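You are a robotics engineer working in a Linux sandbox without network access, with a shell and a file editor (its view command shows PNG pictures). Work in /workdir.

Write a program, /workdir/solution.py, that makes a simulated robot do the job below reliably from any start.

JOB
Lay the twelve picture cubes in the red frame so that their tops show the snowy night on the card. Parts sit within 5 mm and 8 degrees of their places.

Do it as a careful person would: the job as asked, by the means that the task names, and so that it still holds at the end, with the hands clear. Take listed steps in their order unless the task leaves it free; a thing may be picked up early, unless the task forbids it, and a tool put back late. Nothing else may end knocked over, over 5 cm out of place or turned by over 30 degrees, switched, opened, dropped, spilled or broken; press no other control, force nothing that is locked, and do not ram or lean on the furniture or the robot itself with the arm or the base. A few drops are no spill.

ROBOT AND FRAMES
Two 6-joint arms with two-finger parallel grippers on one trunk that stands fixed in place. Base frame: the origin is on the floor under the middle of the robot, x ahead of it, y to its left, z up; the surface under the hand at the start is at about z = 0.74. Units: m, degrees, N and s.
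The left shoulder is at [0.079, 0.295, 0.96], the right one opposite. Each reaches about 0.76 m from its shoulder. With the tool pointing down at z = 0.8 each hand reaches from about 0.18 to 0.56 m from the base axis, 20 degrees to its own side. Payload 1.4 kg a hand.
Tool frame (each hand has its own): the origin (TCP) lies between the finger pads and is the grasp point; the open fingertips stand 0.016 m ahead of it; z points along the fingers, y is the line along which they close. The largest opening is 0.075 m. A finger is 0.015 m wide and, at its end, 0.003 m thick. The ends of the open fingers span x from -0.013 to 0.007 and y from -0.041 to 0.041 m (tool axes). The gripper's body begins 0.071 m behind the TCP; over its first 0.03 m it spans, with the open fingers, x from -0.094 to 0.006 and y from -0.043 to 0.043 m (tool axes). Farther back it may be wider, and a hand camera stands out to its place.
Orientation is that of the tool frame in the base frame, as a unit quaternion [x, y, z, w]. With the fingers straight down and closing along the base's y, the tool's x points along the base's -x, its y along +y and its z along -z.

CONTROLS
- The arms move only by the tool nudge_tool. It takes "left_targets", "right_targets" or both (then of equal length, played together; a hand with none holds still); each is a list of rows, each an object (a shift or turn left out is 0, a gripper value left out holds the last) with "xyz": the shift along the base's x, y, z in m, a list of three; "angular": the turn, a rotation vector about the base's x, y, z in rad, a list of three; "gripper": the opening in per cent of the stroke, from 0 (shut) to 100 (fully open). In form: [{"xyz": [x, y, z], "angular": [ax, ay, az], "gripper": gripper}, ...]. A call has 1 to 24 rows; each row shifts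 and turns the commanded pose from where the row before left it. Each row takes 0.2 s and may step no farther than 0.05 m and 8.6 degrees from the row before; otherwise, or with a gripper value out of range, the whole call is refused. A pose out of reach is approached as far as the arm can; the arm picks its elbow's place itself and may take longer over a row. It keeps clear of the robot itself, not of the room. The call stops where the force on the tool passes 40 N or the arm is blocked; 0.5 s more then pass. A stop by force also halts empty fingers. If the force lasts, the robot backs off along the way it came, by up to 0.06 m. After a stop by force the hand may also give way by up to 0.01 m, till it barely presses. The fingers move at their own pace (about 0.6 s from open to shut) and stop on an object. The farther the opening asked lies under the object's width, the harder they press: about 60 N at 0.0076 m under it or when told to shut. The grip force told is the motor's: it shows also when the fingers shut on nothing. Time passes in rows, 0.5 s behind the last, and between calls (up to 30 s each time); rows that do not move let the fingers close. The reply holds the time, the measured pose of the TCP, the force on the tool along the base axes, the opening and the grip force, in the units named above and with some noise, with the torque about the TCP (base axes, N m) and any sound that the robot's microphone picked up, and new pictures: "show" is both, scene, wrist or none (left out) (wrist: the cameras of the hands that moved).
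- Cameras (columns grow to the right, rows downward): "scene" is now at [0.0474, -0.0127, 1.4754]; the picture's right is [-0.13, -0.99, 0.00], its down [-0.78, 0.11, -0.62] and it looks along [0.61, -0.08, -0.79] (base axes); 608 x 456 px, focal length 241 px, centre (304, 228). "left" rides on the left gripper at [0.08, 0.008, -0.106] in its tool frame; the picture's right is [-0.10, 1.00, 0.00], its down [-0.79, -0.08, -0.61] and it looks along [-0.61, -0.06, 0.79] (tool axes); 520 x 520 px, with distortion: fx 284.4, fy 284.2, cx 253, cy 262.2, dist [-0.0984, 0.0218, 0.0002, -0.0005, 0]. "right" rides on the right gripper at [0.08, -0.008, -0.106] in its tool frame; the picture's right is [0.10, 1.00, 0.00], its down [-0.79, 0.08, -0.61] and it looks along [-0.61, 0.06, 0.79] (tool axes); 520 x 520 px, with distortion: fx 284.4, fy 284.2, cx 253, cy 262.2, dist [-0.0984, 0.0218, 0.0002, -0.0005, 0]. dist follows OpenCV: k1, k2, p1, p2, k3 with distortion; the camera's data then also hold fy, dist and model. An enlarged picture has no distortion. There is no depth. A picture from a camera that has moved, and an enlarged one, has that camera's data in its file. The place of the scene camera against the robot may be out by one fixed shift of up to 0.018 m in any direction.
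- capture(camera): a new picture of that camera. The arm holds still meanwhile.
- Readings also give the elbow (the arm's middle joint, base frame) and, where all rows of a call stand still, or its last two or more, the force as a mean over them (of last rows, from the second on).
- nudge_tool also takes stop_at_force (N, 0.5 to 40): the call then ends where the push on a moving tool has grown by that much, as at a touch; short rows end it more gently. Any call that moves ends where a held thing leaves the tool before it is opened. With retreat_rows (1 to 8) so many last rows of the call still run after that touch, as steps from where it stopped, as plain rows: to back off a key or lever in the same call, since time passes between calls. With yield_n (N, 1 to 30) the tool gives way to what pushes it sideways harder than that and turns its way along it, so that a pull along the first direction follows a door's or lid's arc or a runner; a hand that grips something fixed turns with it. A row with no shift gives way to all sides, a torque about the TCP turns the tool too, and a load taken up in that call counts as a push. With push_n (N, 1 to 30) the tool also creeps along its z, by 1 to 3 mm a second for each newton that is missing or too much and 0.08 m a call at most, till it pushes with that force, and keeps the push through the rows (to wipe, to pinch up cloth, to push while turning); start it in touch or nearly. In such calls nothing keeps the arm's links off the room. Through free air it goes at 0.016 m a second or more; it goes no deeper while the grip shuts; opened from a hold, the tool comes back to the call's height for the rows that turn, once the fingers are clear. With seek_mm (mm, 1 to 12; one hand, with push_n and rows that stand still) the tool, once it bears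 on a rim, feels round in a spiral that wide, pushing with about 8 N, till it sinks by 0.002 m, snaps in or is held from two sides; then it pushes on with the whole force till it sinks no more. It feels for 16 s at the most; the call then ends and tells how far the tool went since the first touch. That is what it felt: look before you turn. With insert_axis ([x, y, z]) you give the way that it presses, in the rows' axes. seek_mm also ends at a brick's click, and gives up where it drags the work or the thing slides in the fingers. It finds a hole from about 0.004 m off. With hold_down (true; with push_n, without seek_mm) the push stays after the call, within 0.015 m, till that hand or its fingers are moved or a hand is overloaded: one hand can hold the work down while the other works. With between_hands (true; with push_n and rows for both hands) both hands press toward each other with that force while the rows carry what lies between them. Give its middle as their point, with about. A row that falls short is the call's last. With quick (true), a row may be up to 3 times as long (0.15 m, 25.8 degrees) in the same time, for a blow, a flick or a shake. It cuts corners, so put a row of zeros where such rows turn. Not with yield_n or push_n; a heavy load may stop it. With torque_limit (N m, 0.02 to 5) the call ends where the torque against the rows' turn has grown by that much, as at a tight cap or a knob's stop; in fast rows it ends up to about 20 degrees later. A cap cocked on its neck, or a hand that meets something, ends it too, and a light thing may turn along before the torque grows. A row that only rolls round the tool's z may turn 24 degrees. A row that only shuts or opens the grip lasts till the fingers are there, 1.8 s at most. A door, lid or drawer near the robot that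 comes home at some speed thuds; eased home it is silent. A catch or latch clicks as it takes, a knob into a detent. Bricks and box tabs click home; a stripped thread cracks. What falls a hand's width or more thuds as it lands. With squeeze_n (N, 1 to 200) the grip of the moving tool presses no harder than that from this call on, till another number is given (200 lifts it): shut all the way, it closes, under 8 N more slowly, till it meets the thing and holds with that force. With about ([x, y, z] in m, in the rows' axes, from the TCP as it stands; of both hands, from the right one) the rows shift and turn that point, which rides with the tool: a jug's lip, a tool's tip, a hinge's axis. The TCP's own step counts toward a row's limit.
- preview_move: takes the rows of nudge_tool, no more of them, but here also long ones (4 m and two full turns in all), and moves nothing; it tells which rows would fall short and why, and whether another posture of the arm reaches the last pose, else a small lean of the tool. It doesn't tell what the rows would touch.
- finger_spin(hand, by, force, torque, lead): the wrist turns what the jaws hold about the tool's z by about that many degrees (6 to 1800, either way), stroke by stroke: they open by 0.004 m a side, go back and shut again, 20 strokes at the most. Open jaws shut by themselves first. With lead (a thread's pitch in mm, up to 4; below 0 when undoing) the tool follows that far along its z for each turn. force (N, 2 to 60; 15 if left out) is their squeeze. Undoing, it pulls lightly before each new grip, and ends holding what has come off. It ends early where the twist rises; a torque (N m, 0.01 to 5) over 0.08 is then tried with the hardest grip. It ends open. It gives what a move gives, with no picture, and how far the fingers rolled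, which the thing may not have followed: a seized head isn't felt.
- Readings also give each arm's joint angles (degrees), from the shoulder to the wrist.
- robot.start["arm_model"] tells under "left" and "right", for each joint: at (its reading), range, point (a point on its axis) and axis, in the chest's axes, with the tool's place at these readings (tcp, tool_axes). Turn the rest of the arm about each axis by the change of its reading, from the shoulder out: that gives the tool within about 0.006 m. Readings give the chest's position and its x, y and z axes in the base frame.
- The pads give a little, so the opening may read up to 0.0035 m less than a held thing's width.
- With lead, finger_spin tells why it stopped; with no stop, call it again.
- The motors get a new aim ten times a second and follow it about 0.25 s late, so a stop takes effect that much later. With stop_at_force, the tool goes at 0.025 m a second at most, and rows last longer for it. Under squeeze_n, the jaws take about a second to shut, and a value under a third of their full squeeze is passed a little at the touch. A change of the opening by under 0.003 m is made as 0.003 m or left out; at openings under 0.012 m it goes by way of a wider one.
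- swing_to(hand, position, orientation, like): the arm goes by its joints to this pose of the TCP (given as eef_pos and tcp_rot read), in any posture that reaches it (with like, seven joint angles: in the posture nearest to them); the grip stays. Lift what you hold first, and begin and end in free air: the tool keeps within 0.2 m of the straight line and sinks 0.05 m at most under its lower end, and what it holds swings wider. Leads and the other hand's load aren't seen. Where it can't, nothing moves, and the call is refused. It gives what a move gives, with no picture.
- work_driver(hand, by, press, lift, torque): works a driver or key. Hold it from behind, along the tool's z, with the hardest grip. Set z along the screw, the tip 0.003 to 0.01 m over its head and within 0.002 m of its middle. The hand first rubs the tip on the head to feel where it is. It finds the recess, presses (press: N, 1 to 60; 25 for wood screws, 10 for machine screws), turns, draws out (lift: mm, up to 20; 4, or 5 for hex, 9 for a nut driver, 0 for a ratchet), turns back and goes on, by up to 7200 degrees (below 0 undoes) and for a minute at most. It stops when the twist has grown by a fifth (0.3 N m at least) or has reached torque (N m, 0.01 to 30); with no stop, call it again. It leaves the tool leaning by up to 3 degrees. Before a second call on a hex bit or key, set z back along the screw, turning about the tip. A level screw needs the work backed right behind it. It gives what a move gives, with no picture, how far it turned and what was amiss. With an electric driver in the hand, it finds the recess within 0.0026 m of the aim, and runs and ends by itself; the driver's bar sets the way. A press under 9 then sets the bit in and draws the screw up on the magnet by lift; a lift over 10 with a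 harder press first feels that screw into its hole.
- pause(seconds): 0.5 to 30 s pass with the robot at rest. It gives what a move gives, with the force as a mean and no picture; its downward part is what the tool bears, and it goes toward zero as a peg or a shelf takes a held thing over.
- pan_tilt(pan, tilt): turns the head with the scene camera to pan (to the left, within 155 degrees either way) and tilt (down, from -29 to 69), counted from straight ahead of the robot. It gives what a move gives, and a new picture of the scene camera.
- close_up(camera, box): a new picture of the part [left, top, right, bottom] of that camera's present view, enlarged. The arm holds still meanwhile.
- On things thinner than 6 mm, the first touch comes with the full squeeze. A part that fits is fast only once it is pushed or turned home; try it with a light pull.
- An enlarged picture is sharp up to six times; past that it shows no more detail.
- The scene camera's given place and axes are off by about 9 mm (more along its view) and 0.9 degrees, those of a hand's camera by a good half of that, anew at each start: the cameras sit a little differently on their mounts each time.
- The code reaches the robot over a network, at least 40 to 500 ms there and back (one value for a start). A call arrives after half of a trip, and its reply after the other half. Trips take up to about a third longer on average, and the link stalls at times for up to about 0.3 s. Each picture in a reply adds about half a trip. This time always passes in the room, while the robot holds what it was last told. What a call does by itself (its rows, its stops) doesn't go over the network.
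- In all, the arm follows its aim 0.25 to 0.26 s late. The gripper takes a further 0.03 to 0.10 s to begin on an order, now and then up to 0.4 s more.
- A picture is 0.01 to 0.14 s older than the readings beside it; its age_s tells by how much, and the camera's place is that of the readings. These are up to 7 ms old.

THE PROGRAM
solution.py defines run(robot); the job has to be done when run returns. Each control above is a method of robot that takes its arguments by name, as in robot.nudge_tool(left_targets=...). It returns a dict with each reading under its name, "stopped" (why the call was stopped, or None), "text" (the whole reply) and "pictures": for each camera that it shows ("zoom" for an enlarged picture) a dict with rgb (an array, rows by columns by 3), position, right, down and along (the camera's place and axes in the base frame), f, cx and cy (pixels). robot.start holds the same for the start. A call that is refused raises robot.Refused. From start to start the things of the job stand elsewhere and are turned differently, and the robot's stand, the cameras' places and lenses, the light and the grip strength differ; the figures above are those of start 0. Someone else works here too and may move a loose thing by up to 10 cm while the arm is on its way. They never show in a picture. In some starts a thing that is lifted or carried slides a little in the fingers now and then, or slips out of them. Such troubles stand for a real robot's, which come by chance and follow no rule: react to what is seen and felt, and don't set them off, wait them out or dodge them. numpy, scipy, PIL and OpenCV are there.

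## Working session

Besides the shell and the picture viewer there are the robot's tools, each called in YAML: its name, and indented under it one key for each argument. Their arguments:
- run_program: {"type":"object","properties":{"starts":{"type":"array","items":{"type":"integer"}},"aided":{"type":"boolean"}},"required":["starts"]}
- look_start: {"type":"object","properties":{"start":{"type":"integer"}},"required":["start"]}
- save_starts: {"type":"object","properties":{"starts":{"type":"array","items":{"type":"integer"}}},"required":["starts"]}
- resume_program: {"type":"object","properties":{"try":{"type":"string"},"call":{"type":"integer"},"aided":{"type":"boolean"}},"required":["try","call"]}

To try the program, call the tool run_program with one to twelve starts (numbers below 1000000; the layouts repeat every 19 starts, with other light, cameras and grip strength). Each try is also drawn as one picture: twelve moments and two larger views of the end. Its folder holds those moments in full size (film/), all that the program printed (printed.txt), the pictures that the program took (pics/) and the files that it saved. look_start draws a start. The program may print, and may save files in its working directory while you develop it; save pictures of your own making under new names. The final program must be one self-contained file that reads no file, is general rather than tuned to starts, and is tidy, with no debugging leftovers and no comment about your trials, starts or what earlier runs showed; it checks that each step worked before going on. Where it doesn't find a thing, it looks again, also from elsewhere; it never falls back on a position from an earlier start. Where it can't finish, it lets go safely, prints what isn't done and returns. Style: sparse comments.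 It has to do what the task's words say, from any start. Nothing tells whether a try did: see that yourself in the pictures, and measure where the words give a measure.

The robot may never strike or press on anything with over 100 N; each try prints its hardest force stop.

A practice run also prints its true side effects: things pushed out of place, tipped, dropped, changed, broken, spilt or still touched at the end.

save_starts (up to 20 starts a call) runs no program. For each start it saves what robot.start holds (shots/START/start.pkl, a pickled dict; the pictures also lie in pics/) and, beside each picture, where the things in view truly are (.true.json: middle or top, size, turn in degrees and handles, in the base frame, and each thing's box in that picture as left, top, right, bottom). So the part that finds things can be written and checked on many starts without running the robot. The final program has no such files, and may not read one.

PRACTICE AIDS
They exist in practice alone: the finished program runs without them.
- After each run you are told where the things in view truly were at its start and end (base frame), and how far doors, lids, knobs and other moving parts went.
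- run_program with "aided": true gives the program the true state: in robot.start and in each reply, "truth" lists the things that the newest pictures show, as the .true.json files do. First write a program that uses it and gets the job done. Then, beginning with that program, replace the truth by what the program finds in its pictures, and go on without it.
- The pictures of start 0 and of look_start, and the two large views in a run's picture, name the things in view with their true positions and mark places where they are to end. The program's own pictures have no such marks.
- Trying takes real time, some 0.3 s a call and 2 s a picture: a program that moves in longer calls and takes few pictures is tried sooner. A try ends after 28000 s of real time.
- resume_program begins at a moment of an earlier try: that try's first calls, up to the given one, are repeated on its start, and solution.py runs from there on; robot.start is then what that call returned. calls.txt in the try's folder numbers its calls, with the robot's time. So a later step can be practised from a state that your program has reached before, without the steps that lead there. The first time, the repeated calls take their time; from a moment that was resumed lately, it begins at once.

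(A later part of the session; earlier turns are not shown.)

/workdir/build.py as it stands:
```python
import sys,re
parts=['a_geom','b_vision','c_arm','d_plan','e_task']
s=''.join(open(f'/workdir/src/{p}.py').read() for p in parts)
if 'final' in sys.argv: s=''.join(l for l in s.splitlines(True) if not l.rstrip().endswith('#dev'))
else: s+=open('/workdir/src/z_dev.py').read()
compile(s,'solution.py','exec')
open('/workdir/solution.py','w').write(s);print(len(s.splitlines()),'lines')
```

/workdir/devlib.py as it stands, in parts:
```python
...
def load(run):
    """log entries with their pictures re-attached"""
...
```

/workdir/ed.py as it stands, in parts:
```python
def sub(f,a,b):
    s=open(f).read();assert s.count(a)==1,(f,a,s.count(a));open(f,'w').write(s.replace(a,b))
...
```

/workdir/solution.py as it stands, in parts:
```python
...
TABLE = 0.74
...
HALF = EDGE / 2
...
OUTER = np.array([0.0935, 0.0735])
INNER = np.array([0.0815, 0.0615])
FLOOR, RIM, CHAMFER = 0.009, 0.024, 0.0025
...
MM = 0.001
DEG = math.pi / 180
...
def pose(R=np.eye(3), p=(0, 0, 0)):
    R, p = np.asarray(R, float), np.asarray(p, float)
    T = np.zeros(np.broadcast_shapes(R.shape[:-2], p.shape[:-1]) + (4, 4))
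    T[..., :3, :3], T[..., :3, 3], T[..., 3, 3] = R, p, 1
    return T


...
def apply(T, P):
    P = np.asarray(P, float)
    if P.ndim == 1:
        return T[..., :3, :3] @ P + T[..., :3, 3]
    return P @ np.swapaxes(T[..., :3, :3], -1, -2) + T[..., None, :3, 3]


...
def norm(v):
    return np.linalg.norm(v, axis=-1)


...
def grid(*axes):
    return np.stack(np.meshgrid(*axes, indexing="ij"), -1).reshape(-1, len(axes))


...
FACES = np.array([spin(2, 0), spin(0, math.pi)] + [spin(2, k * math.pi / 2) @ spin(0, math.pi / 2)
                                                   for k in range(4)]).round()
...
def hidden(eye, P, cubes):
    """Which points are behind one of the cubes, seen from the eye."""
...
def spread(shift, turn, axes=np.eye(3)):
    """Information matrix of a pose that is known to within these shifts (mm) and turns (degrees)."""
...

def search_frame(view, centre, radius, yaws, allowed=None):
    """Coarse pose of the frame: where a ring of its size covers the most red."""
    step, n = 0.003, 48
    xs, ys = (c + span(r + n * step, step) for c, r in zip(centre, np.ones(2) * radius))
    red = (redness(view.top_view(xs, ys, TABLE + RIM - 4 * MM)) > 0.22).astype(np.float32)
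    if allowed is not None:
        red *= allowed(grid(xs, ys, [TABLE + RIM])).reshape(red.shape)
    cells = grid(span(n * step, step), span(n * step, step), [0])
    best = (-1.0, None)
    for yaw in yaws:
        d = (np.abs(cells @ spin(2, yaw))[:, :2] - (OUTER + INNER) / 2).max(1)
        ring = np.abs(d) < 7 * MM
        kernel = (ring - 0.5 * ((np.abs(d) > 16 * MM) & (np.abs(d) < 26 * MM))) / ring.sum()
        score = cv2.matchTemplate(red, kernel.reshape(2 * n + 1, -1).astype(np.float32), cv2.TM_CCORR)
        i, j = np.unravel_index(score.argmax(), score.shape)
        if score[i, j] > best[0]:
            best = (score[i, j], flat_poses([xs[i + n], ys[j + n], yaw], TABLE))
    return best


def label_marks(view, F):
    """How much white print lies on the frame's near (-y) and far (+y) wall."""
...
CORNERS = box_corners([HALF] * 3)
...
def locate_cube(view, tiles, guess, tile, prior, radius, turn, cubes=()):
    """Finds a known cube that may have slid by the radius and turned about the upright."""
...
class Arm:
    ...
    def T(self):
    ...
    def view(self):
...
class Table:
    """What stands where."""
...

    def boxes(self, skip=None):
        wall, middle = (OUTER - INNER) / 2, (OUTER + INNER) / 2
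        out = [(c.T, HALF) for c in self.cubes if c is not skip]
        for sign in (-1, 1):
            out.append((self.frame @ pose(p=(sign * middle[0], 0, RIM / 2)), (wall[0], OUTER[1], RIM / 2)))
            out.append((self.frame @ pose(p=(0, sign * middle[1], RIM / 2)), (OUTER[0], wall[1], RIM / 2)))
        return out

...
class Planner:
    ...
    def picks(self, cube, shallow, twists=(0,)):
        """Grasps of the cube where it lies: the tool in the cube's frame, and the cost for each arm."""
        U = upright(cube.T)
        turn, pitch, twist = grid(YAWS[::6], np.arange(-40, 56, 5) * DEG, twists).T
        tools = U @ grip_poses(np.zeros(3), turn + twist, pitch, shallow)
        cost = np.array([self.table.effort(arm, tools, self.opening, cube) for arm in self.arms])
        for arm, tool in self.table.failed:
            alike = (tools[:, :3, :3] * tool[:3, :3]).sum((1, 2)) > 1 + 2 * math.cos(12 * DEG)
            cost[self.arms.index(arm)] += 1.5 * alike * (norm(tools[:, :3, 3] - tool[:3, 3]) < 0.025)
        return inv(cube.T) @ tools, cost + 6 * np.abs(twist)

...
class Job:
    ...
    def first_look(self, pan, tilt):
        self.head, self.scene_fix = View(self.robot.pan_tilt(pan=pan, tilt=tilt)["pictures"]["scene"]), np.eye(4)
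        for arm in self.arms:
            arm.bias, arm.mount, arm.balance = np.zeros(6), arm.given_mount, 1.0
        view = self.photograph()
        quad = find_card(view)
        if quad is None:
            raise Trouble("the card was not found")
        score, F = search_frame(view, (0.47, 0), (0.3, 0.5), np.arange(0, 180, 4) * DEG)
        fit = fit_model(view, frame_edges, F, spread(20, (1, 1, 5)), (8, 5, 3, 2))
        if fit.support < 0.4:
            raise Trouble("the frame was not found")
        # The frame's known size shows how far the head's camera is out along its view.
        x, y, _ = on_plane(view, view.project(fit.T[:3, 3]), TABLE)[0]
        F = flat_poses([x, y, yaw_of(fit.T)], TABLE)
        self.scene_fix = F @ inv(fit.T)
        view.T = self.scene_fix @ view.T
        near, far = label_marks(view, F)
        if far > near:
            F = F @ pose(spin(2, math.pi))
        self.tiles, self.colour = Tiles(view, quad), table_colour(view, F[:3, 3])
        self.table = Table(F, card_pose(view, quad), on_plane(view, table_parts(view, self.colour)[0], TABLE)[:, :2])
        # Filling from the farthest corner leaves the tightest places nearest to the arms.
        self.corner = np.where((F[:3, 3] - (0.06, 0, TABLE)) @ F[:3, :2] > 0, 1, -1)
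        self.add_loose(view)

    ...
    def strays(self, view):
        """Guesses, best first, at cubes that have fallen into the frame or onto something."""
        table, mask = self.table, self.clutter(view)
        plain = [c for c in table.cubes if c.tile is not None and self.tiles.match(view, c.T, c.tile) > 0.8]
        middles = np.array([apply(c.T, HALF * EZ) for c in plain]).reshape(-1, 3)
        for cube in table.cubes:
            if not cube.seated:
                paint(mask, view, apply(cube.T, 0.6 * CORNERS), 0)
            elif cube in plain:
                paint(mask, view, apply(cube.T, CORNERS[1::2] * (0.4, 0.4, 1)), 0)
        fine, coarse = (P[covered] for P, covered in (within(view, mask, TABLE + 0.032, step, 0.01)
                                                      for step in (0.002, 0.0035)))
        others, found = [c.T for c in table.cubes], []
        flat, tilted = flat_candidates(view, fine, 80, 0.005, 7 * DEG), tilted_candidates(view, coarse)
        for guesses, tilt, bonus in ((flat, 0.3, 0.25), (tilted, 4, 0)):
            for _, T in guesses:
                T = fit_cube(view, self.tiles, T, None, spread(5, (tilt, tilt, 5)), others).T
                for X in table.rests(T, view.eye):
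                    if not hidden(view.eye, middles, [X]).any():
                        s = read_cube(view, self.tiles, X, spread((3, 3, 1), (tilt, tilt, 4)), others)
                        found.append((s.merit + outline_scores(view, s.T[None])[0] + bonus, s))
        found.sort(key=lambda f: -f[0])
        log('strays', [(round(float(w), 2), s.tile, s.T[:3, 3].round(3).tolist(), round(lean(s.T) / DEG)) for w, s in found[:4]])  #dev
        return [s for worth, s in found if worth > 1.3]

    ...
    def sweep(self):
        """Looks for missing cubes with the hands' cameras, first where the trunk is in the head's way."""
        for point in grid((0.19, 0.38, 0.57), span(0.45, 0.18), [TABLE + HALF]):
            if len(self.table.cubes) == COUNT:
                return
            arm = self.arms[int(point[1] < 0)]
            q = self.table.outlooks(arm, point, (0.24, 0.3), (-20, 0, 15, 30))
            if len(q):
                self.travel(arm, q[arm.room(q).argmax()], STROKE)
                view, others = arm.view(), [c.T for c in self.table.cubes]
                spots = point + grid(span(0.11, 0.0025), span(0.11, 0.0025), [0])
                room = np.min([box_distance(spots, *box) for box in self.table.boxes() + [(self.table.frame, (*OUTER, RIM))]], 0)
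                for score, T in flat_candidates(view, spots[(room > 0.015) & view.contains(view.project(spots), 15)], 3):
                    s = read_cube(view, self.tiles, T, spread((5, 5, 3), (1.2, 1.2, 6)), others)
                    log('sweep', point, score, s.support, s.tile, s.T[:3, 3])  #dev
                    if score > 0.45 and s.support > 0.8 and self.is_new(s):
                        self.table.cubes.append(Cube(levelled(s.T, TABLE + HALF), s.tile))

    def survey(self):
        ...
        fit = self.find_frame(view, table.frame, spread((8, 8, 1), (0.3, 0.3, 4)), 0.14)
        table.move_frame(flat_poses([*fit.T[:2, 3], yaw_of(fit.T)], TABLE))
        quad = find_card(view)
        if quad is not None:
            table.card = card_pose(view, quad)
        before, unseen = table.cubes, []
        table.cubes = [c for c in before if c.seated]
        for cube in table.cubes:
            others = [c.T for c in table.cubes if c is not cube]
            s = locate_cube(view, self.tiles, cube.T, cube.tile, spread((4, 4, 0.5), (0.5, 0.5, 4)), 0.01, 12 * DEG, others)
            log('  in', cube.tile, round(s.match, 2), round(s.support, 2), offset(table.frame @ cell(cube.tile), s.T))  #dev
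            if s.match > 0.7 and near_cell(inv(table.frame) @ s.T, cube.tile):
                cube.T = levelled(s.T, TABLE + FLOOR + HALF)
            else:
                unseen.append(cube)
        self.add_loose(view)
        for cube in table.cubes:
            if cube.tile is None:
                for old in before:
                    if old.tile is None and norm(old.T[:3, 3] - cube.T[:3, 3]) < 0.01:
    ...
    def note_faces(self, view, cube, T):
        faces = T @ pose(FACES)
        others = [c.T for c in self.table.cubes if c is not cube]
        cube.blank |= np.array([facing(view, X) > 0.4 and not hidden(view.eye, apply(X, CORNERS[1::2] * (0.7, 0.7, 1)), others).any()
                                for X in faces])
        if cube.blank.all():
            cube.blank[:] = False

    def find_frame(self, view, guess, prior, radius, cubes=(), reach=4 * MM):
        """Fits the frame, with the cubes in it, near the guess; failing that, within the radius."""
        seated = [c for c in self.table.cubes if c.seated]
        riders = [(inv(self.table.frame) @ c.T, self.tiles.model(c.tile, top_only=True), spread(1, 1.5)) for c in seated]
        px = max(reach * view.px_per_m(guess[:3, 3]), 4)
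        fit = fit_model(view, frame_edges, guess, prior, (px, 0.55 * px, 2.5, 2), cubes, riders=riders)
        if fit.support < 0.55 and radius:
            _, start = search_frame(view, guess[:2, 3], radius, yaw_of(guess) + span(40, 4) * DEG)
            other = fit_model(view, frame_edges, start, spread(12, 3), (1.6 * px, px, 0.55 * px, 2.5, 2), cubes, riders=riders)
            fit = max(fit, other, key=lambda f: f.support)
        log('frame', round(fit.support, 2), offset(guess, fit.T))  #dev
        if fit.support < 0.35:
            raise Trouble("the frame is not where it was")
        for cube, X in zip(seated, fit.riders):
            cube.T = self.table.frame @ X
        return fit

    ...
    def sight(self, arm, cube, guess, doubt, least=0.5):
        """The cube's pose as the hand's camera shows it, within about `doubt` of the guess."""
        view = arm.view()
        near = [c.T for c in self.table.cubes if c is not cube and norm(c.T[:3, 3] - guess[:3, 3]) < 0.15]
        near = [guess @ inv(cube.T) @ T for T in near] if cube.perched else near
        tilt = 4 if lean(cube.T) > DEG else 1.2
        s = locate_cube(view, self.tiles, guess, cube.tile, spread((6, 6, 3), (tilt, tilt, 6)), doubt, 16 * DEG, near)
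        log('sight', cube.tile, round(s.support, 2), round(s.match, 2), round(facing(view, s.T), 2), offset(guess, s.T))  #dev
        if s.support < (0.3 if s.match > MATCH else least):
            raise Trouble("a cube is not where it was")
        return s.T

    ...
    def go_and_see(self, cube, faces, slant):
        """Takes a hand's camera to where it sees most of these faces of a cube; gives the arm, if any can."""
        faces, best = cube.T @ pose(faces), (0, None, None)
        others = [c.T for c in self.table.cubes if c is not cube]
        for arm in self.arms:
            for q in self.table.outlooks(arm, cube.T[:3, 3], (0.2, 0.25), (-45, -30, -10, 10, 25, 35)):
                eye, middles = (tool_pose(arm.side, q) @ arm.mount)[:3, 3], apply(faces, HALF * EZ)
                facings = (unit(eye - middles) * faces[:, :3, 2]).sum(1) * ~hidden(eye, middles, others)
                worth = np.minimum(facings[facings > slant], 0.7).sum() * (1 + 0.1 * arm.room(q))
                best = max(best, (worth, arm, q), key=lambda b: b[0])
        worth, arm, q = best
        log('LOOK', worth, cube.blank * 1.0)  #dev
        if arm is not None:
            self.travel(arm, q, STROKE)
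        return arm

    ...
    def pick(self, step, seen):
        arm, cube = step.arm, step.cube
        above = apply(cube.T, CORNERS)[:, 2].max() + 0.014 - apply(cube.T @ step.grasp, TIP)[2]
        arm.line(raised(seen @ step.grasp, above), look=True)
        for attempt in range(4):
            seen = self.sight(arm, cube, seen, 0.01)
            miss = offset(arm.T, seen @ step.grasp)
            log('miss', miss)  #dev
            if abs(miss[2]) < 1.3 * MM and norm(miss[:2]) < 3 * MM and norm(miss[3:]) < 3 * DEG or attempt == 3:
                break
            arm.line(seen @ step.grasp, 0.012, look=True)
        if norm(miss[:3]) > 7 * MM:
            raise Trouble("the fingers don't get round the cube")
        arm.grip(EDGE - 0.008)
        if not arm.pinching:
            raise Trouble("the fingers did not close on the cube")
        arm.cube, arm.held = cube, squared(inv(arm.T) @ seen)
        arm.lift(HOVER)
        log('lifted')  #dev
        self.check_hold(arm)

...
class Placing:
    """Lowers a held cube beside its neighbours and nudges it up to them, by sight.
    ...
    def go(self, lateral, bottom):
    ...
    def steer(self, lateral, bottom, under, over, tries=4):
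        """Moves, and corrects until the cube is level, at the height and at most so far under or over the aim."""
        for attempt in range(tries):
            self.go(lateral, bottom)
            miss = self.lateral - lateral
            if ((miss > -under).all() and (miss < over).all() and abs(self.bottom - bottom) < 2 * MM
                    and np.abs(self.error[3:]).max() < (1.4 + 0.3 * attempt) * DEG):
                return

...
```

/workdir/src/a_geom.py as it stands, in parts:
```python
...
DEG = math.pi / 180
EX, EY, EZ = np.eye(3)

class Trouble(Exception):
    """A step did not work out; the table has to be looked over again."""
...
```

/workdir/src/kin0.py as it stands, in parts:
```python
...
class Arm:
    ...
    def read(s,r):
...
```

View /workdir/v/a.png

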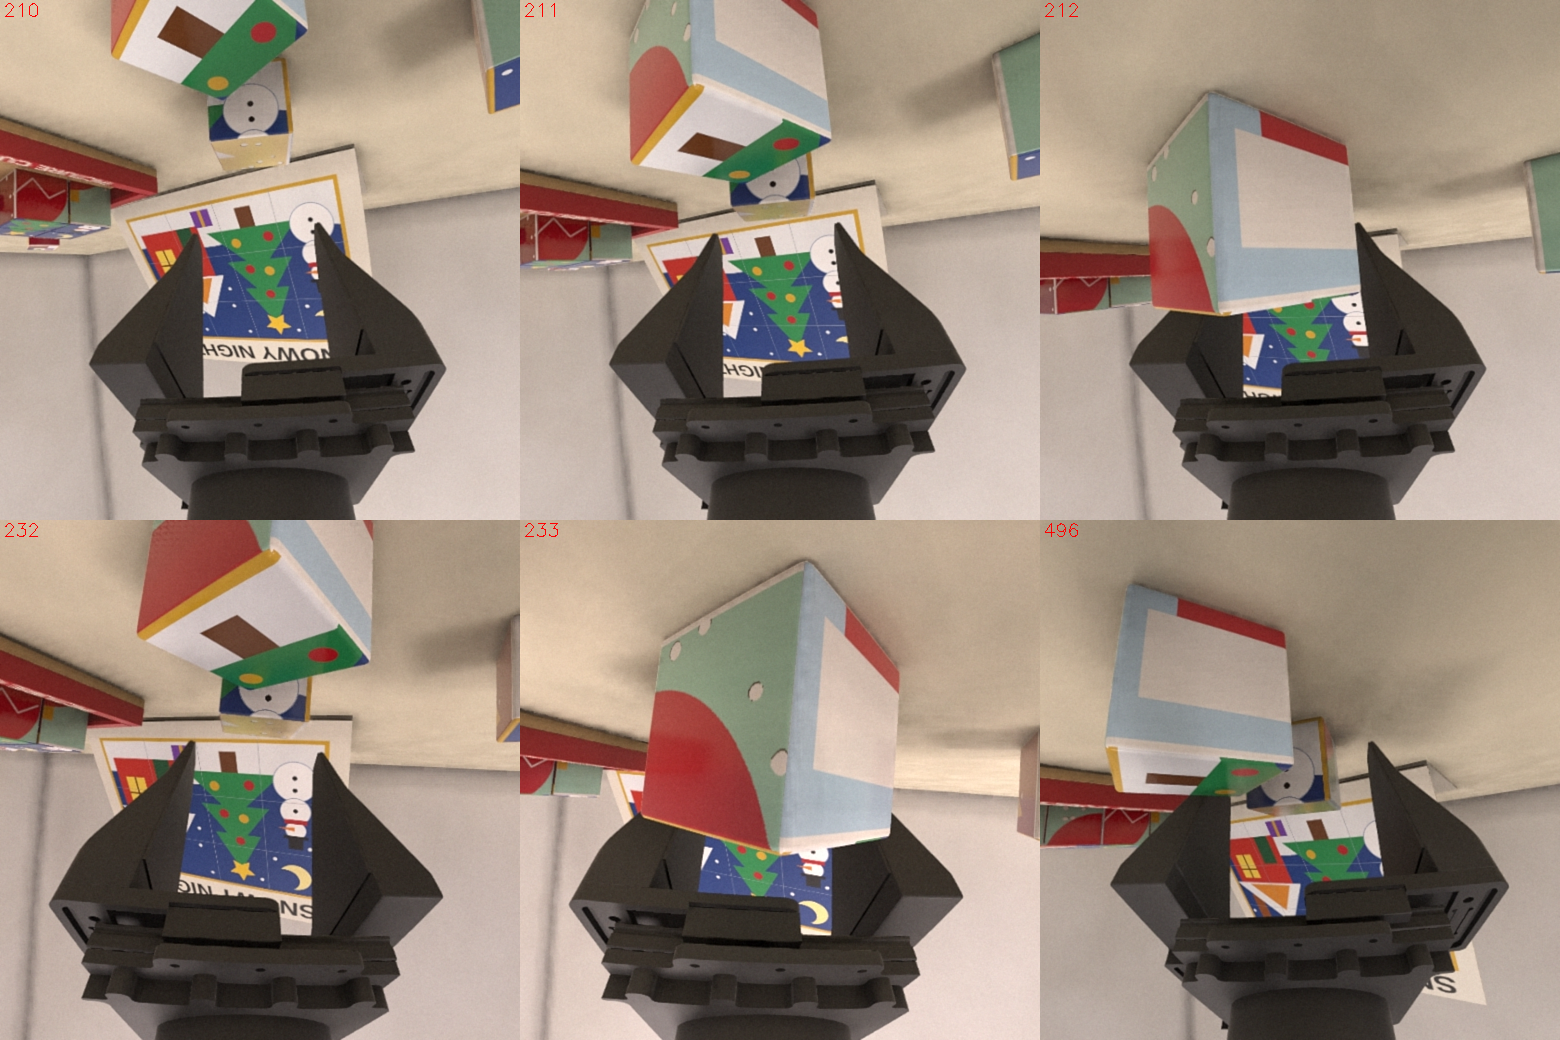

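```bash
cd /workdir && cat ed.py && cp -r src src_013 && python3 - <<'E'
from ed import *
sub(d,'''        for arm, tool in self.table.failed:
''','''        cost += [hidden(cube.T[:3, 3], apply(tools, arm.mount[:3, 3]), self.table.others(cube)) for arm in self.arms]
        for arm, tool in self.table.failed:
''')
sub(d,'''    def boxes(self, skip=None):
        wall, middle = (OUTER - INNER) / 2, (OUTER + INNER) / 2
        out = [(c.T, HALF) for c in self.cubes if c is not skip]
''','''    def others(self, skip=None):
        return [c.T for c in self.cubes if c is not skip]

    def boxes(self, skip=None):
        wall, middle = (OUTER - INNER) / 2, (OUTER + INNER) / 2
        out = [(T, HALF) for T in self.others(skip)]
''')
sub(e,'''        for attempt in range(4):
            seen = self.sight(arm, cube, seen, 0.01)
            miss''','''        for attempt in range(4):
            # A camera that is low down may have another cube in its way.
            if hidden(apply(arm.T, arm.mount[:3, 3]), apply(seen, CORNERS), self.table.others(cube)).mean() < 0.6:
                seen = self.sight(arm, cube, seen, 0.01)
            miss''')
sub(e,'''        others, found = [c.T for c in table.cubes], []''','''        others, found = table.others(), []''')
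sub(e,'''view, others = arm.view(), [c.T for c in self.table.cubes]''','''view, others = arm.view(), self.table.others()''')
sub(e,'''            others = [c.T for c in table.cubes if c is not cube]
            s = locate_cube(view, self.tiles, cube.T, cube.tile, spread((4, 4, 0.5), (0.5, 0.5, 4)), 0.01, 12 * DEG, others)
''','''            s = locate_cube(view, self.tiles, cube.T, cube.tile, spread((4, 4, 0.5), (0.5, 0.5, 4)), 0.01, 12 * DEG,
                            table.others(cube))
''')
sub(e,'''        faces = T @ pose(FACES)
        others = [c.T for c in self.table.cubes if c is not cube]
''','''        faces, others = T @ pose(FACES), self.table.others(cube)
''')
sub(e,'''        near = [c.T for c in self.table.cubes if c is not cube and norm(c.T[:3, 3] - guess[:3, 3]) < 0.15]''',
'''        near = [T for T in self.table.others(cube) if norm(T[:3, 3] - guess[:3, 3]) < 0.15]''')
sub(e,'''        faces, best = cube.T @ pose(faces), (0, None, None)
        others = [c.T for c in self.table.cubes if c is not cube]
''','''        faces, others, best = cube.T @ pose(faces), self.table.others(cube), (0, None, None)
''')
sub(e,'''            self.go(lateral, bottom)
            if self.bottom < max(bottom + 2 * MM, RIM - CHAMFER):
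                return
''','''            # Rubbing on its neighbours may hold the cube up a little.
            for lower in (0, 2.5 * MM):
                self.go(lateral, bottom - lower)
                if self.bottom < max(bottom + 2 * MM, RIM - CHAMFER):
                    return
''')
sub(v,'''def search_frame(view, centre, radius, yaws, allowed=None):''','''def search_frame(view, centre, radius, yaws):''')
sub(v,'''    if allowed is not None:
        red *= allowed(grid(xs, ys, [TABLE + RIM])).reshape(red.shape)
''','')
sub(v,'''    return best


def label_marks''','''    return best[1]


def label_marks''')
sub(e,'''score, F = search_frame(''','''F = search_frame(''')
sub(e,'''_, start = search_frame(''','''start = search_frame(''')
E
python3 build.py final; python3 -m pyflakes solution.py 2>&1 | head; python3 - <<'E'
import ast,re,collections
s=open('/workdir/solution.py').read();t=ast.parse(s)
names=collections.Counter(re.findall(r'[A-Za-z_]\w*',s))
for n in ast.walk(t):
    if isinstance(n,(ast.FunctionDef,ast.ClassDef)) and names[n.name]<2 and not n.name.startswith('__'): print('unused def',n.name)
    if isinstance(n,ast.FunctionDef):
        loads={x.id for x in ast.walk(n) if isinstance(x,ast.Name) and isinstance(x.ctx,ast.Load)}
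        stores={x.id for x in ast.walk(n) if isinstance(x,ast.Name) and isinstance(x.ctx,ast.Store)}|{a.arg for a in n.args.args}
        u=stores-loads-{'_','self'}
        if u: print(n.name,'unused locals',u)
for n in t.body:
    if isinstance(n,ast.Assign):
        for x in ast.walk(n.targets[0]):
            if isinstance(x,ast.Name) and names[x.id]<2: print('unused const',x.id)
attrs=collections.Counter((x.attr,type(x.ctx).__name__) for x in ast.walk(t) if isinstance(x,ast.Attribute))
print([a for (a,c) in attrs if c=='Store' and (a,'Load') not in attrs])
print('long',[(i+1,len(l)) for i,l in enumerate(s.splitlines()) if len(l)>120])
E
```

```text
def sub(f,a,b):
    s=open(f).read();assert s.count(a)==1,(f,a,s.count(a));open(f,'w').write(s.replace(a,b))
def between(f,a,b,new):
    s=open(f).read();i=s.index(a);j=s.index(b,i) if b else len(s);open(f,'w').write(s[:i]+new+s[j:])
e='src/e_task.py';d='src/d_plan.py';v='src/b_vision.py';g='src/a_geom.py';c='src/c_arm.py'
1843 lines
python3.13: No module named pyflakes
unused def run
unused const EX
[]
long [(453, 125), (802, 123), (829, 122), (871, 121), (994, 121), (1237, 124), (1302, 129), (1303, 121), (1345, 133), (1353, 121), (1358, 127), (1463, 123), (1521, 128), (1742, 125), (1794, 126), (1823, 128)]
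```

```bash
cd /workdir && cat > src/x_test.py <<'E'

_add, _work, _obs, _spots = Job.add_loose, Job.work, Placing.observe, Table.free_spots
TEST = dict(mode=None, n=0)
def work(self):
    TEST['mode'] = 'sweep' if self.robot.start['left_eef_pos'][0] * 1e4 % 2 < 1 else 'giveup'
    print(TEST['mode'])
    if TEST['mode'] == 'sweep':
        Job.strays = lambda self, view: []
    _work(self)
def add_loose(self, view):
    n = len(self.table.cubes); _add(self, view)
    if TEST['mode'] == 'sweep' and len(self.table.cubes) == 12 and TEST['n'] < 2:
        TEST['n'] += 1
        if TEST['n'] == 2:
            for k in (11, 6, 2): print('hid', self.table.cubes[k].tile, self.table.cubes.pop(k).T[:2, 3].round(3))
def observe(self, first=False):
    _obs(self, first)
    if not first and sum(c.seated for c in self.table.cubes) == 1:
        if TEST['mode'] == 'sweep':
            def spots(self, skip): raise Trouble('no spot')
            Table.free_spots = spots
        raise ValueError('test')
Job.work, Job.add_loose, Placing.observe = work, add_loose, observe
E
sed -i 's/^EX, EY, EZ = np.eye(3)/EY, EZ = np.eye(3)[1:]/' src/a_geom.py; python3 build.py; cat src/x_test.py >> solution.py; python3 - <<'E'
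import pickle,glob
for s in range(19):
    try: print(s, 'sweep' if pickle.load(open(f'/workdir/shots/{s}/start.pkl','rb'))['left_eef_pos'][0]*1e4%2<1 else 'giveup',end='; ')
    except Exception as x: print(s,x)
E
```

```text
1902 lines
0 giveup; 1 sweep; 2 giveup; 3 sweep; 4 giveup; 5 giveup; 6 sweep; 7 giveup; 8 sweep; 9 giveup; 10 sweep; 11 giveup; 12 giveup; 13 sweep; 14 sweep; 15 sweep; 16 giveup; 17 giveup; 18 giveup; 
```

run_program:
  starts: [1,2,10,13]
  aided: true

```text
start 1: the program ran to its end; ended at 377 s after 119 calls; force stops 0; side effects: none; picture: runs/014_start1/film.png
truly, at the start (base frame, m): red cube frame middle [0.422, -0.089, 0.752], turned -4.0 degrees; picture cube middle [0.415, 0.038, 0.76], turned -115.0 degrees; picture cube middle [0.415, -0.372, 0.76], turned -99.0 degrees; picture cube middle [0.67, -0.072, 0.76], turned 122.0 degrees; picture cube middle [0.377, 0.313, 0.76], turned -6.0 degrees; picture cube middle [0.34, -0.31, 0.76], turned 5.0 degrees; picture cube middle [0.489, 0.059, 0.76], turned 161.0 degrees; picture cube middle [0.548, -0.273, 0.76], turned 4.0 degrees; picture cube middle [0.535, -0.384, 0.76], turned -93.0 degrees; picture cube middle [0.641, 0.118, 0.76], turned -96.0 degrees; picture cube middle [0.515, 0.229, 0.76], turned 149.0 degrees; picture cube middle [0.423, -0.23, 0.76], turned -143.0 degrees; picture cube middle [0.585, -0.183, 0.76], turned -12.0 degrees
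truly, at the end (base frame, m): red cube frame middle [0.422, -0.089, 0.752], turned -4.0 degrees; picture cube middle [0.415, 0.038, 0.76], turned -115.0 degrees; picture cube middle [0.415, -0.372, 0.76], turned -99.0 degrees; picture cube middle [0.67, -0.072, 0.76], turned 122.0 degrees; picture cube middle [0.377, 0.313, 0.76], turned -6.0 degrees; picture cube middle [0.34, -0.31, 0.76], turned 5.0 degrees; picture cube middle [0.489, 0.059, 0.76], turned 161.0 degrees; picture cube middle [0.548, -0.273, 0.76], turned 4.0 degrees; picture cube middle [0.535, -0.384, 0.76], turned -93.0 degrees; picture cube middle [0.641, 0.118, 0.76], turned -96.0 degrees; picture cube middle [0.515, 0.229, 0.76], turned 149.0 degrees; picture cube middle [0.436, -0.129, 0.769], turned -5.0 degrees; picture cube middle [0.48, -0.135, 0.769], turned -4.0 degrees
sweep
hid 8 [0.641 0.108]
hid 11 [ 0.581 -0.192]
hid 5 [0.489 0.052]
Not finished: test. Not in place: row 1 column 1, row 1 column 2, row 1 column 3, row 1 column 4, row 2 column 1, row 2 column 2, row 2 column 3, row 2 column 4, row 3 column 1, row 3 column 2, row 3 column 3.
troubles: [(75, 'a cube is not where it was')] cpu 17

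start 2: the program ran to its end; ended at 217 s after 89 calls; force stops 0; side effects: none; picture: runs/014_start2/film.png
truly, at the start (base frame, m): red cube frame middle [0.473, -0.14, 0.752], turned -90.0 degrees; picture cube middle [0.418, 0.019, 0.76], turned 96.0 degrees; picture cube middle [0.3, -0.365, 0.76], turned -122.0 degrees; picture cube middle [0.595, -0.071, 0.76], turned -38.0 degrees; picture cube middle [0.455, 0.214, 0.76], turned -139.0 degrees; picture cube middle [0.501, -0.449, 0.76], turned 169.0 degrees; picture cube middle [0.541, 0.084, 0.76], turned 2.0 degrees; picture cube middle [0.577, -0.441, 0.76], turned -100.0 degrees; picture cube middle [0.428, -0.298, 0.76], turned -125.0 degrees; picture cube middle [0.458, 0.143, 0.76], turned -124.0 degrees; picture cube middle [0.488, 0.02, 0.76], turned 176.0 degrees; picture cube middle [0.312, -0.219, 0.76], turned 76.0 degrees; picture cube middle [0.426, -0.526, 0.76], turned 80.0 degrees
truly, at the end (base frame, m): red cube frame middle [0.473, -0.14, 0.752], turned -90.0 degrees; picture cube middle [0.418, 0.019, 0.76], turned 96.0 degrees; picture cube middle [0.3, -0.365, 0.76], turned -122.0 degrees; picture cube middle [0.478, -0.12, 0.769], turned 14.0 degrees; picture cube middle [0.514, -0.202, 0.769], turned -90.0 degrees; picture cube middle [0.501, -0.449, 0.76], turned 169.0 degrees; picture cube middle [0.541, 0.084, 0.76], turned 2.0 degrees; picture cube middle [0.577, -0.441, 0.76], turned -100.0 degrees; picture cube middle [0.428, -0.298, 0.76], turned -125.0 degrees; picture cube middle [0.458, 0.143, 0.76], turned -124.0 degrees; picture cube middle [0.488, 0.02, 0.76], turned 176.0 degrees; picture cube middle [0.312, -0.219, 0.76],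 turned 76.0 degrees; picture cube middle [0.426, -0.526, 0.76], turned 80.0 degrees
giveup
Not finished: test. Not in place: row 1 column 1, row 1 column 2, row 1 column 3, row 2 column 1, row 2 column 2, row 2 column 3, row 2 column 4, row 3 column 1, row 3 column 2, row 3 column 3, row 3 column 4.
troubles: [] cpu 11

start 10: the program ran to its end; ended at 377 s after 115 calls; force stops 0; side effects: none; picture: runs/014_start10/film.png
truly, at the start (base frame, m): red cube frame middle [0.494, -0.129, 0.752], turned -102.0 degrees; picture cube middle [0.319, -0.148, 0.76], turned -94.0 degrees; picture cube middle [0.335, -0.405, 0.76], turned -98.0 degrees; picture cube middle [0.658, 0.295, 0.76], turned -57.0 degrees; picture cube middle [0.262, -0.083, 0.76], turned 13.0 degrees; picture cube middle [0.35, -0.27, 0.76], turned -121.0 degrees; picture cube middle [0.374, 0.356, 0.76], turned 139.0 degrees; picture cube middle [0.538, -0.308, 0.76], turned -4.0 degrees; picture cube middle [0.454, -0.372, 0.76], turned -72.0 degrees; picture cube middle [0.485, 0.167, 0.76], turned -101.0 degrees; picture cube middle [0.371, 0.25, 0.76], turned -157.0 degrees; picture cube middle [0.589, -0.414, 0.76], turned 82.0 degrees; picture cube middle [0.331, -0.491, 0.76], turned -63.0 degrees
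truly, at the end (base frame, m): red cube frame middle [0.494, -0.13, 0.752], turned -102.0 degrees; picture cube middle [0.319, -0.148, 0.76], turned -94.0 degrees; picture cube middle [0.335, -0.405, 0.76], turned -98.0 degrees; picture cube middle [0.525, -0.154, 0.769], turned -102.0 degrees; picture cube middle [0.521, -0.199, 0.769], turned -102.0 degrees; picture cube middle [0.35, -0.27, 0.76], turned -121.0 degrees; picture cube middle [0.374, 0.356, 0.76], turned 139.0 degrees; picture cube middle [0.538, -0.308, 0.76], turned -4.0 degrees; picture cube middle [0.454, -0.372, 0.76], turned -72.0 degrees; picture cube middle [0.485, 0.167, 0.76], turned -101.0 degrees; picture cube middle [0.371, 0.25, 0.76], turned -157.0 degrees; picture cube middle [0.589, -0.414, 0.76], turned 82.0 degrees; picture cube middle [0.331, -0.491, 0.76], turned -63.0 degrees
sweep
hid 8 [0.483 0.174]
hid 10 [ 0.597 -0.406]
hid 0 [ 0.321 -0.144]
Not finished: test. Not in place: row 1 column 1, row 1 column 2, row 1 column 3, row 2 column 1, row 2 column 2, row 2 column 3, row 2 column 4, row 3 column 1, row 3 column 2, row 3 column 3, row 3 column 4.
troubles: [] cpu 18

start 13: the program ran to its end; ended at 368 s after 128 calls; force stops 0; side effects: none; picture: runs/014_start13/film.png
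truly, at the start (base frame, m): red cube frame middle [0.473, -0.09, 0.752], turned -90.0 degrees; picture cube middle [0.326, -0.174, 0.76], turned -18.0 degrees; picture cube middle [0.317, -0.356, 0.76], turned -88.0 degrees; picture cube middle [0.207, 0.135, 0.76], turned 38.0 degrees; picture cube middle [0.589, -0.068, 0.76], turned 166.0 degrees; picture cube middle [0.479, -0.457, 0.76], turned -161.0 degrees; picture cube middle [0.606, 0.155, 0.76], turned -43.0 degrees; picture cube middle [0.483, -0.239, 0.76], turned -165.0 degrees; picture cube middle [0.338, -0.285, 0.76], turned -120.0 degrees; picture cube middle [0.36, 0.136, 0.76], turned -130.0 degrees; picture cube middle [0.323, -0.067, 0.76], turned 73.0 degrees; picture cube middle [0.408, -0.418, 0.76], turned 141.0 degrees; picture cube middle [0.596, -0.176, 0.76], turned -87.0 degrees
truly, at the end (base frame, m): red cube frame middle [0.474, -0.092, 0.752], turned -90.0 degrees; picture cube middle [0.326, -0.174, 0.76], turned -18.0 degrees; picture cube middle [0.317, -0.356, 0.76], turned -88.0 degrees; picture cube middle [0.51, -0.109, 0.769], turned -90.0 degrees; picture cube middle [0.515, -0.154, 0.769], turned -90.0 degrees; picture cube middle [0.479, -0.457, 0.76], turned -161.0 degrees; picture cube middle [0.606, 0.155, 0.76], turned -43.0 degrees; picture cube middle [0.483, -0.239, 0.76], turned -165.0 degrees; picture cube middle [0.338, -0.285, 0.76], turned -120.0 degrees; picture cube middle [0.36, 0.136, 0.76], turned -130.0 degrees; picture cube middle [0.323, -0.067, 0.76], turned 73.0 degrees; picture cube middle [0.408, -0.418, 0.76], turned 141.0 degrees; picture cube middle [0.596, -0.176, 0.76], turned -87.0 degrees
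sweep
hid None [0.358 0.136]
hid 5 [0.605 0.157]
hid 0 [ 0.324 -0.174]
Not finished: test. Not in place: row 1 column 1, row 1 column 2, row 1 column 3, row 2 column 1, row 2 column 2, row 2 column 3, row 2 column 4, row 3 column 1, row 3 column 2, row 3 column 3, row 3 column 4.
troubles: [] cpu 20
```

```bash
cd /workdir && for s in 1 10 13; do echo == $s; grep -E "sweep|survey seated|TROUBLE|GAVE" runs/014_start$s/dev.txt | cut -c1-200; done; tail -12 runs/014_start2/dev.txt | cut -c1-200
```

```text
== 1
48 sweep [ 0.2 -0.4  0.8] 0.35770938 0.6224489795918368 None [ 0.2 -0.3  0.8]
48 sweep [ 0.2 -0.4  0.8] 0.35548475 0.23076923076923078 None [ 0.2 -0.4  0.8]
48 sweep [ 0.2 -0.4  0.8] 0.33852285 0.0 None [ 0.2 -0.5  0.8]
49 sweep [ 0.2 -0.2  0.8] 0.37374362 0.11538461538461539 None [ 0.2 -0.3  0.8]
49 sweep [ 0.2 -0.2  0.8] 0.34664625 0.06493506493506493 None [ 0.2 -0.3  0.8]
49 sweep [ 0.2 -0.2  0.8] 0.33690432 0.46808510638297873 None [ 0.2 -0.1  0.8]
52 sweep [0.2 0.  0.8] 0.3963045 0.22666666666666666 None [ 0.3 -0.1  0.8]
52 sweep [0.2 0.  0.8] 0.35254207 0.14473684210526316 None [0.2 0.1 0.8]
52 sweep [0.2 0.  0.8] 0.3509121 0.2727272727272727 None [ 0.3 -0.1  0.8]
53 sweep [0.2 0.2 0.8] 0.39546603 0.12658227848101267 None [0.3 0.1 0.8]
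53 sweep [0.2 0.2 0.8] 0.37346107 0.1 None [0.3 0.1 0.8]
53 sweep [0.2 0.2 0.8] 0.36052835 0.21052631578947367 None [0.2 0.3 0.8]
54 sweep [0.2 0.4 0.8] 0.37731448 0.1038961038961039 None [0.3 0.4 0.8]
54 sweep [0.2 0.4 0.8] 0.37058735 0.10112359550561797 None [0.3 0.4 0.8]
54 sweep [0.2 0.4 0.8] 0.3307069 0.5 None [0.2 0.4 0.8]
57 sweep [ 0.4 -0.4  0.8] 0.40890503 0.5373134328358209 None [ 0.5 -0.4  0.8]
57 sweep [ 0.4 -0.4  0.8] 0.38617972 0.5245901639344263 None [ 0.5 -0.4  0.8]
57 sweep [ 0.4 -0.4  0.8] 0.35932535 0.42592592592592593 None [ 0.4 -0.3  0.8]
58 sweep [ 0.4 -0.2  0.8] 0.32065648 0.3125 None [ 0.4 -0.2  0.8]
58 sweep [ 0.4 -0.2  0.8] 0.31548104 0.4084507042253521 None [ 0.5 -0.2  0.8]
58 sweep [ 0.4 -0.2  0.8] 0.29567498 0.3709677419354839 None [ 0.4 -0.2  0.8]
61 sweep [0.4 0.  0.8] 0.66573864 0.852 5 [0.5 0.1 0.8]
61 sweep [0.4 0.  0.8] 0.42716238 0.5555555555555556 None [0.5 0.1 0.8]
61 sweep [0.4 0.  0.8] 0.37037402 0.5748031496062992 None [0.4 0.1 0.8]
62 sweep [0.4 0.2 0.8] 0.34214824 0.6320754716981132 None [0.5 0.1 0.8]
62 sweep [0.4 0.2 0.8] 0.2877191 0.49107142857142855 None [0.5 0.2 0.8]
62 sweep [0.4 0.2 0.8] 0.27833495 0.5161290322580645 None [0.4 0.1 0.8]
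64 sweep [0.4 0.4 0.8] 0.32779852 0.359375 None [0.4 0.3 0.8]
64 sweep [0.4 0.4 0.8] 0.30283228 0.16 None [0.5 0.4 0.8]
64 sweep [0.4 0.4 0.8] 0.28861144 0.37606837606837606 None [0.4 0.3 0.8]
66 sweep [ 0.6 -0.4  0.8] 0.3000607 0.323943661971831 None [ 0.6 -0.4  0.8]
66 sweep [ 0.6 -0.4  0.8] 0.2979367 0.33766233766233766 6 [ 0.6 -0.3  0.8]
66 sweep [ 0.6 -0.4  0.8] 0.26354712 0.2857142857142857 None [ 0.5 -0.4  0.8]
67 sweep [ 0.6 -0.2  0.8] 0.535818 0.8371212121212122 11 [ 0.6 -0.2  0.8]
67 sweep [ 0.6 -0.2  0.8] 0.35710147 0.5 None [ 0.6 -0.1  0.8]
67 sweep [ 0.6 -0.2  0.8] 0.3327291 0.20481927710843373 6 [ 0.6 -0.3  0.8]
70 sweep [0.6 0.  0.8] 0.5942181 0.8745519713261649 8 [0.6 0.1 0.8]
70 sweep [0.6 0.  0.8] 0.29683924 0.41237113402061853 None [0.5 0.1 0.8]
70 sweep [0.6 0.  0.8] 0.28649694 0.6696428571428571 None [0.7 0.1 0.8]
70 survey seated [] 12
75 TROUBLE a cube is not where it was
91 survey seated [] 12
113 GAVE UP Traceback (most recent call last):
== 10
46 sweep [ 0.2 -0.4  0.8] 0.3386651 0.2857142857142857 None [ 0.1 -0.5  0.8]
46 sweep [ 0.2 -0.4  0.8] 0.32019272 0.02531645569620253 None [ 0.2 -0.5  0.8]
46 sweep [ 0.2 -0.4  0.8] 0.31737432 0.02564102564102564 None [ 0.2 -0.5  0.8]
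47 sweep [ 0.2 -0.2  0.8] 0.32762998 0.02564102564102564 None [ 0.2 -0.3  0.8]
47 sweep [ 0.2 -0.2  0.8] 0.3054691 0.024096385542168676 None [ 0.2 -0.3  0.8]
47 sweep [ 0.2 -0.2  0.8] 0.2465355 0.375 None [ 0.3 -0.1  0.8]
51 sweep [0.2 0.  0.8] 0.23270625 0.44642857142857145 None [0.1 0.1 0.8]
51 sweep [0.2 0.  0.8] 0.22060095 0.5357142857142857 None [0.2 0.1 0.8]
51 sweep [0.2 0.  0.8] 0.2169376 0.45038167938931295 None [ 0.1 -0.1  0.8]
53 sweep [0.2 0.2 0.8] 0.360475 0.22077922077922077 None [0.2 0.3 0.8]
53 sweep [0.2 0.2 0.8] 0.34636426 0.3076923076923077 None [0.2 0.3 0.8]
53 sweep [0.2 0.2 0.8] 0.25193918 0.19753086419753085 None [0.2 0.3 0.8]
54 sweep [0.2 0.4 0.8] 0.36258894 0.3026315789473684 None [0.3 0.5 0.8]
54 sweep [0.2 0.4 0.8] 0.345184 0.2236842105263158 None [0.2 0.5 0.8]
54 sweep [0.2 0.4 0.8] 0.32637706 0.3482142857142857 None [0.1 0.5 0.8]
56 sweep [ 0.4 -0.4  0.8] 0.2708455 0.37037037037037035 None [ 0.5 -0.3  0.8]
56 sweep [ 0.4 -0.4  0.8] 0.24486795 0.10526315789473684 None [ 0.5 -0.4  0.8]
56 sweep [ 0.4 -0.4  0.8] 0.24216916 0.08108108108108109 None [ 0.5 -0.4  0.8]
57 sweep [ 0.4 -0.2  0.8] 0.46302298 0.6458333333333334 None [ 0.3 -0.1  0.8]
57 sweep [ 0.4 -0.2  0.8] 0.33667108 0.28125 None [ 0.4 -0.3  0.8]
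57 sweep [ 0.4 -0.2  0.8] 0.2283363 0.4513888888888889 None [ 0.3 -0.1  0.8]
60 sweep [0.4 0.  0.8] 0.2930817 0.6785714285714286 None [ 0.3 -0.1  0.8]
60 sweep [0.4 0.  0.8] 0.27659342 0.49382716049382713 None [ 0.3 -0.1  0.8]
60 sweep [0.4 0.  0.8] 0.26695797 0.5357142857142857 None [ 0.3 -0.1  0.8]
61 sweep [0.4 0.2 0.8] 0.5270042 0.8306709265175719 8 [0.5 0.2 0.8]
61 sweep [0.4 0.2 0.8] 0.34314072 0.5466666666666666 None [0.5 0.1 0.8]
61 sweep [0.4 0.2 0.8] 0.31346425 0.6296296296296297 None [0.5 0.2 0.8]
63 sweep [0.4 0.4 0.8] 0.30946082 0.17721518987341772 None [0.5 0.5 0.8]
63 sweep [0.4 0.4 0.8] 0.27457803 0.4819277108433735 None [0.4 0.4 0.8]
63 sweep [0.4 0.4 0.8] 0.27445614 0.21176470588235294 None [0.4 0.5 0.8]
65 sweep [ 0.6 -0.4  0.8] 0.46630207 0.8985507246376812 10 [ 0.6 -0.4  0.8]
65 sweep [ 0.6 -0.4  0.8] 0.3026004 0.7410714285714286 None [ 0.6 -0.4  0.8]
65 sweep [ 0.6 -0.4  0.8] 0.28048903 0.6964285714285714 None [ 0.6 -0.4  0.8]
66 sweep [ 0.6 -0.2  0.8] 0.40796652 0.48214285714285715 None [ 0.7 -0.2  0.8]
66 sweep [ 0.6 -0.2  0.8] 0.4038274 0.5138888888888888 None [ 0.7 -0.2  0.8]
66 sweep [ 0.6 -0.2  0.8] 0.39607555 0.4017857142857143 None [ 0.7 -0.2  0.8]
69 sweep [0.6 0.  0.8] 0.35661918 0.5763888888888888 None [ 0.7 -0.1  0.8]
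69 sweep [0.6 0.  0.8] 0.34770694 0.725 None [0.7 0.  0.8]
69 sweep [0.6 0.  0.8] 0.34129742 0.7321428571428571 None [ 0.7 -0.   0.8]
70 sweep [0.6 0.2 0.8] 0.2849073 0.5106382978723404 None [0.6 0.1 0.8]
70 sweep [0.6 0.2 0.8] 0.22917943 0.6551724137931034 None [0.7 0.3 0.8]
70 sweep [0.6 0.2 0.8] 0.22670951 0.4642857142857143 None [0.5 0.2 0.8]
71 sweep [0.6 0.4 0.8] 0.22469436 0.5 None [0.6 0.3 0.8]
71 sweep [0.6 0.4 0.8] 0.17696086 0.38202247191011235 None [0.7 0.3 0.8]
71 sweep [0.6 0.4 0.8] 0.1719426 0.23595505617977527 None [0.7 0.4 0.8]
71 survey seated [] 11
109 GAVE UP Traceback (most recent call last):
== 13
47 sweep [ 0.2 -0.4  0.8] 0.3526294 0.0 None [ 0.2 -0.5  0.8]
47 sweep [ 0.2 -0.4  0.8] 0.33721125 0.013157894736842105 None [ 0.2 -0.5  0.8]
47 sweep [ 0.2 -0.4  0.8] 0.3289239 0.23333333333333334 None [ 0.3 -0.4  0.8]
48 sweep [ 0.2 -0.2  0.8] 0.35551414 0.012987012987012988 None [ 0.2 -0.3  0.8]
48 sweep [ 0.2 -0.2  0.8] 0.34236744 0.012987012987012988 None [ 0.2 -0.3  0.8]
48 sweep [ 0.2 -0.2  0.8] 0.30509523 0.02564102564102564 None [ 0.2 -0.1  0.8]
51 sweep [0.2 0.  0.8] 0.24172825 0.29213483146067415 None [ 0.3 -0.1  0.8]
51 sweep [0.2 0.  0.8] 0.23039967 0.44642857142857145 None [0.2 0.1 0.8]
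51 sweep [0.2 0.  0.8] 0.22807887 0.27472527472527475 None [ 0.3 -0.1  0.8]
53 sweep [0.2 0.2 0.8] 0.36903766 0.19736842105263158 None [0.3 0.3 0.8]
53 sweep [0.2 0.2 0.8] 0.3569773 0.21794871794871795 None [0.2 0.1 0.8]
53 sweep [0.2 0.2 0.8] 0.35093987 0.21052631578947367 None [0.2 0.3 0.8]
54 sweep [0.2 0.4 0.8] 0.3699825 0.19230769230769232 None [0.3 0.5 0.8]
54 sweep [0.2 0.4 0.8] 0.3658817 0.16666666666666666 None [0.2 0.5 0.8]
54 sweep [0.2 0.4 0.8] 0.35478473 0.20481927710843373 None [0.2 0.3 0.8]
56 sweep [ 0.4 -0.4  0.8] 0.37249386 0.48214285714285715 None [ 0.4 -0.3  0.8]
56 sweep [ 0.4 -0.4  0.8] 0.35153365 0.5675675675675675 None [ 0.4 -0.4  0.8]
56 sweep [ 0.4 -0.4  0.8] 0.31547904 0.4444444444444444 None [ 0.3 -0.3  0.8]
57 sweep [ 0.4 -0.2  0.8] 0.62301815 0.9809885931558935 0 [ 0.3 -0.2  0.8]
57 sweep [ 0.4 -0.2  0.8] 0.30202958 0.2727272727272727 None [ 0.5 -0.2  0.8]
57 sweep [ 0.4 -0.2  0.8] 0.29250303 0.5138888888888888 None [ 0.3 -0.2  0.8]
59 sweep [0.4 0.  0.8] 0.2665948 0.6222222222222222 None [ 0.4 -0.1  0.8]
59 sweep [0.4 0.  0.8] 0.26384634 0.6557377049180327 None [ 0.3 -0.1  0.8]
59 sweep [0.4 0.  0.8] 0.24251989 0.30434782608695654 None [ 0.3 -0.1  0.8]
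60 sweep [0.4 0.2 0.8] 0.52176183 0.8687943262411347 8 [0.4 0.1 0.8]
60 sweep [0.4 0.2 0.8] 0.31992683 0.5357142857142857 None [0.4 0.1 0.8]
60 sweep [0.4 0.2 0.8] 0.3008797 0.5625 None [0.4 0.1 0.8]
61 sweep [0.4 0.4 0.8] 0.2449471 0.14285714285714285 None [0.5 0.5 0.8]
61 sweep [0.4 0.4 0.8] 0.23594248 0.1875 None [0.5 0.4 0.8]
61 sweep [0.4 0.4 0.8] 0.21380131 0.17857142857142858 None [0.4 0.5 0.8]
63 sweep [ 0.6 -0.4  0.8] 0.31698877 0.5 None [ 0.6 -0.3  0.8]
63 sweep [ 0.6 -0.4  0.8] 0.27190804 0.41964285714285715 None [ 0.7 -0.3  0.8]
63 sweep [ 0.6 -0.4  0.8] 0.2624478 0.41904761904761906 None [ 0.6 -0.3  0.8]
64 sweep [ 0.6 -0.2  0.8] 0.4380105 0.6705882352941176 None [ 0.7 -0.2  0.8]
64 sweep [ 0.6 -0.2  0.8] 0.43237293 0.7906976744186046 None [ 0.7 -0.2  0.8]
64 sweep [ 0.6 -0.2  0.8] 0.3915051 0.6875 None [ 0.6 -0.2  0.8]
67 sweep [0.6 0.  0.8] 0.37075233 0.49107142857142855 None [0.7 0.  0.8]
67 sweep [0.6 0.  0.8] 0.35659203 0.5446428571428571 None [0.7 0.  0.8]
67 sweep [0.6 0.  0.8] 0.34792814 0.4017857142857143 None [ 0.7 -0.   0.8]
68 sweep [0.6 0.2 0.8] 0.647064 0.8350877192982457 5 [0.6 0.2 0.8]
68 sweep [0.6 0.2 0.8] 0.343967 0.7767857142857143 None [0.6 0.2 0.8]
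68 sweep [0.6 0.2 0.8] 0.29408988 0.5625 None [0.6 0.2 0.8]
68 survey seated [] 12
122 GAVE UP Traceback (most recent call last):
  File "solution.py", line 1777, in steer
    self.go(lateral, bottom)
    ~~~~~~~^^^^^^^^^^^^^^^^^
  File "solution.py", line 1772, in go
    self.observe()
    ~~~~~~~~~~~~^^
  File "solution.py", line 1924, in observe
    raise ValueError('test')
ValueError: test

83 hold 2 0.87 0.68 0.0387 [0.008  0.0003 0.0271] [-0.3  0.1  0.5  0.1 -0.6  0. ]
87 sight 2 0.59 0.63 0.72 [0.  6.1 1.3 0.1 0.2 1.2]
```

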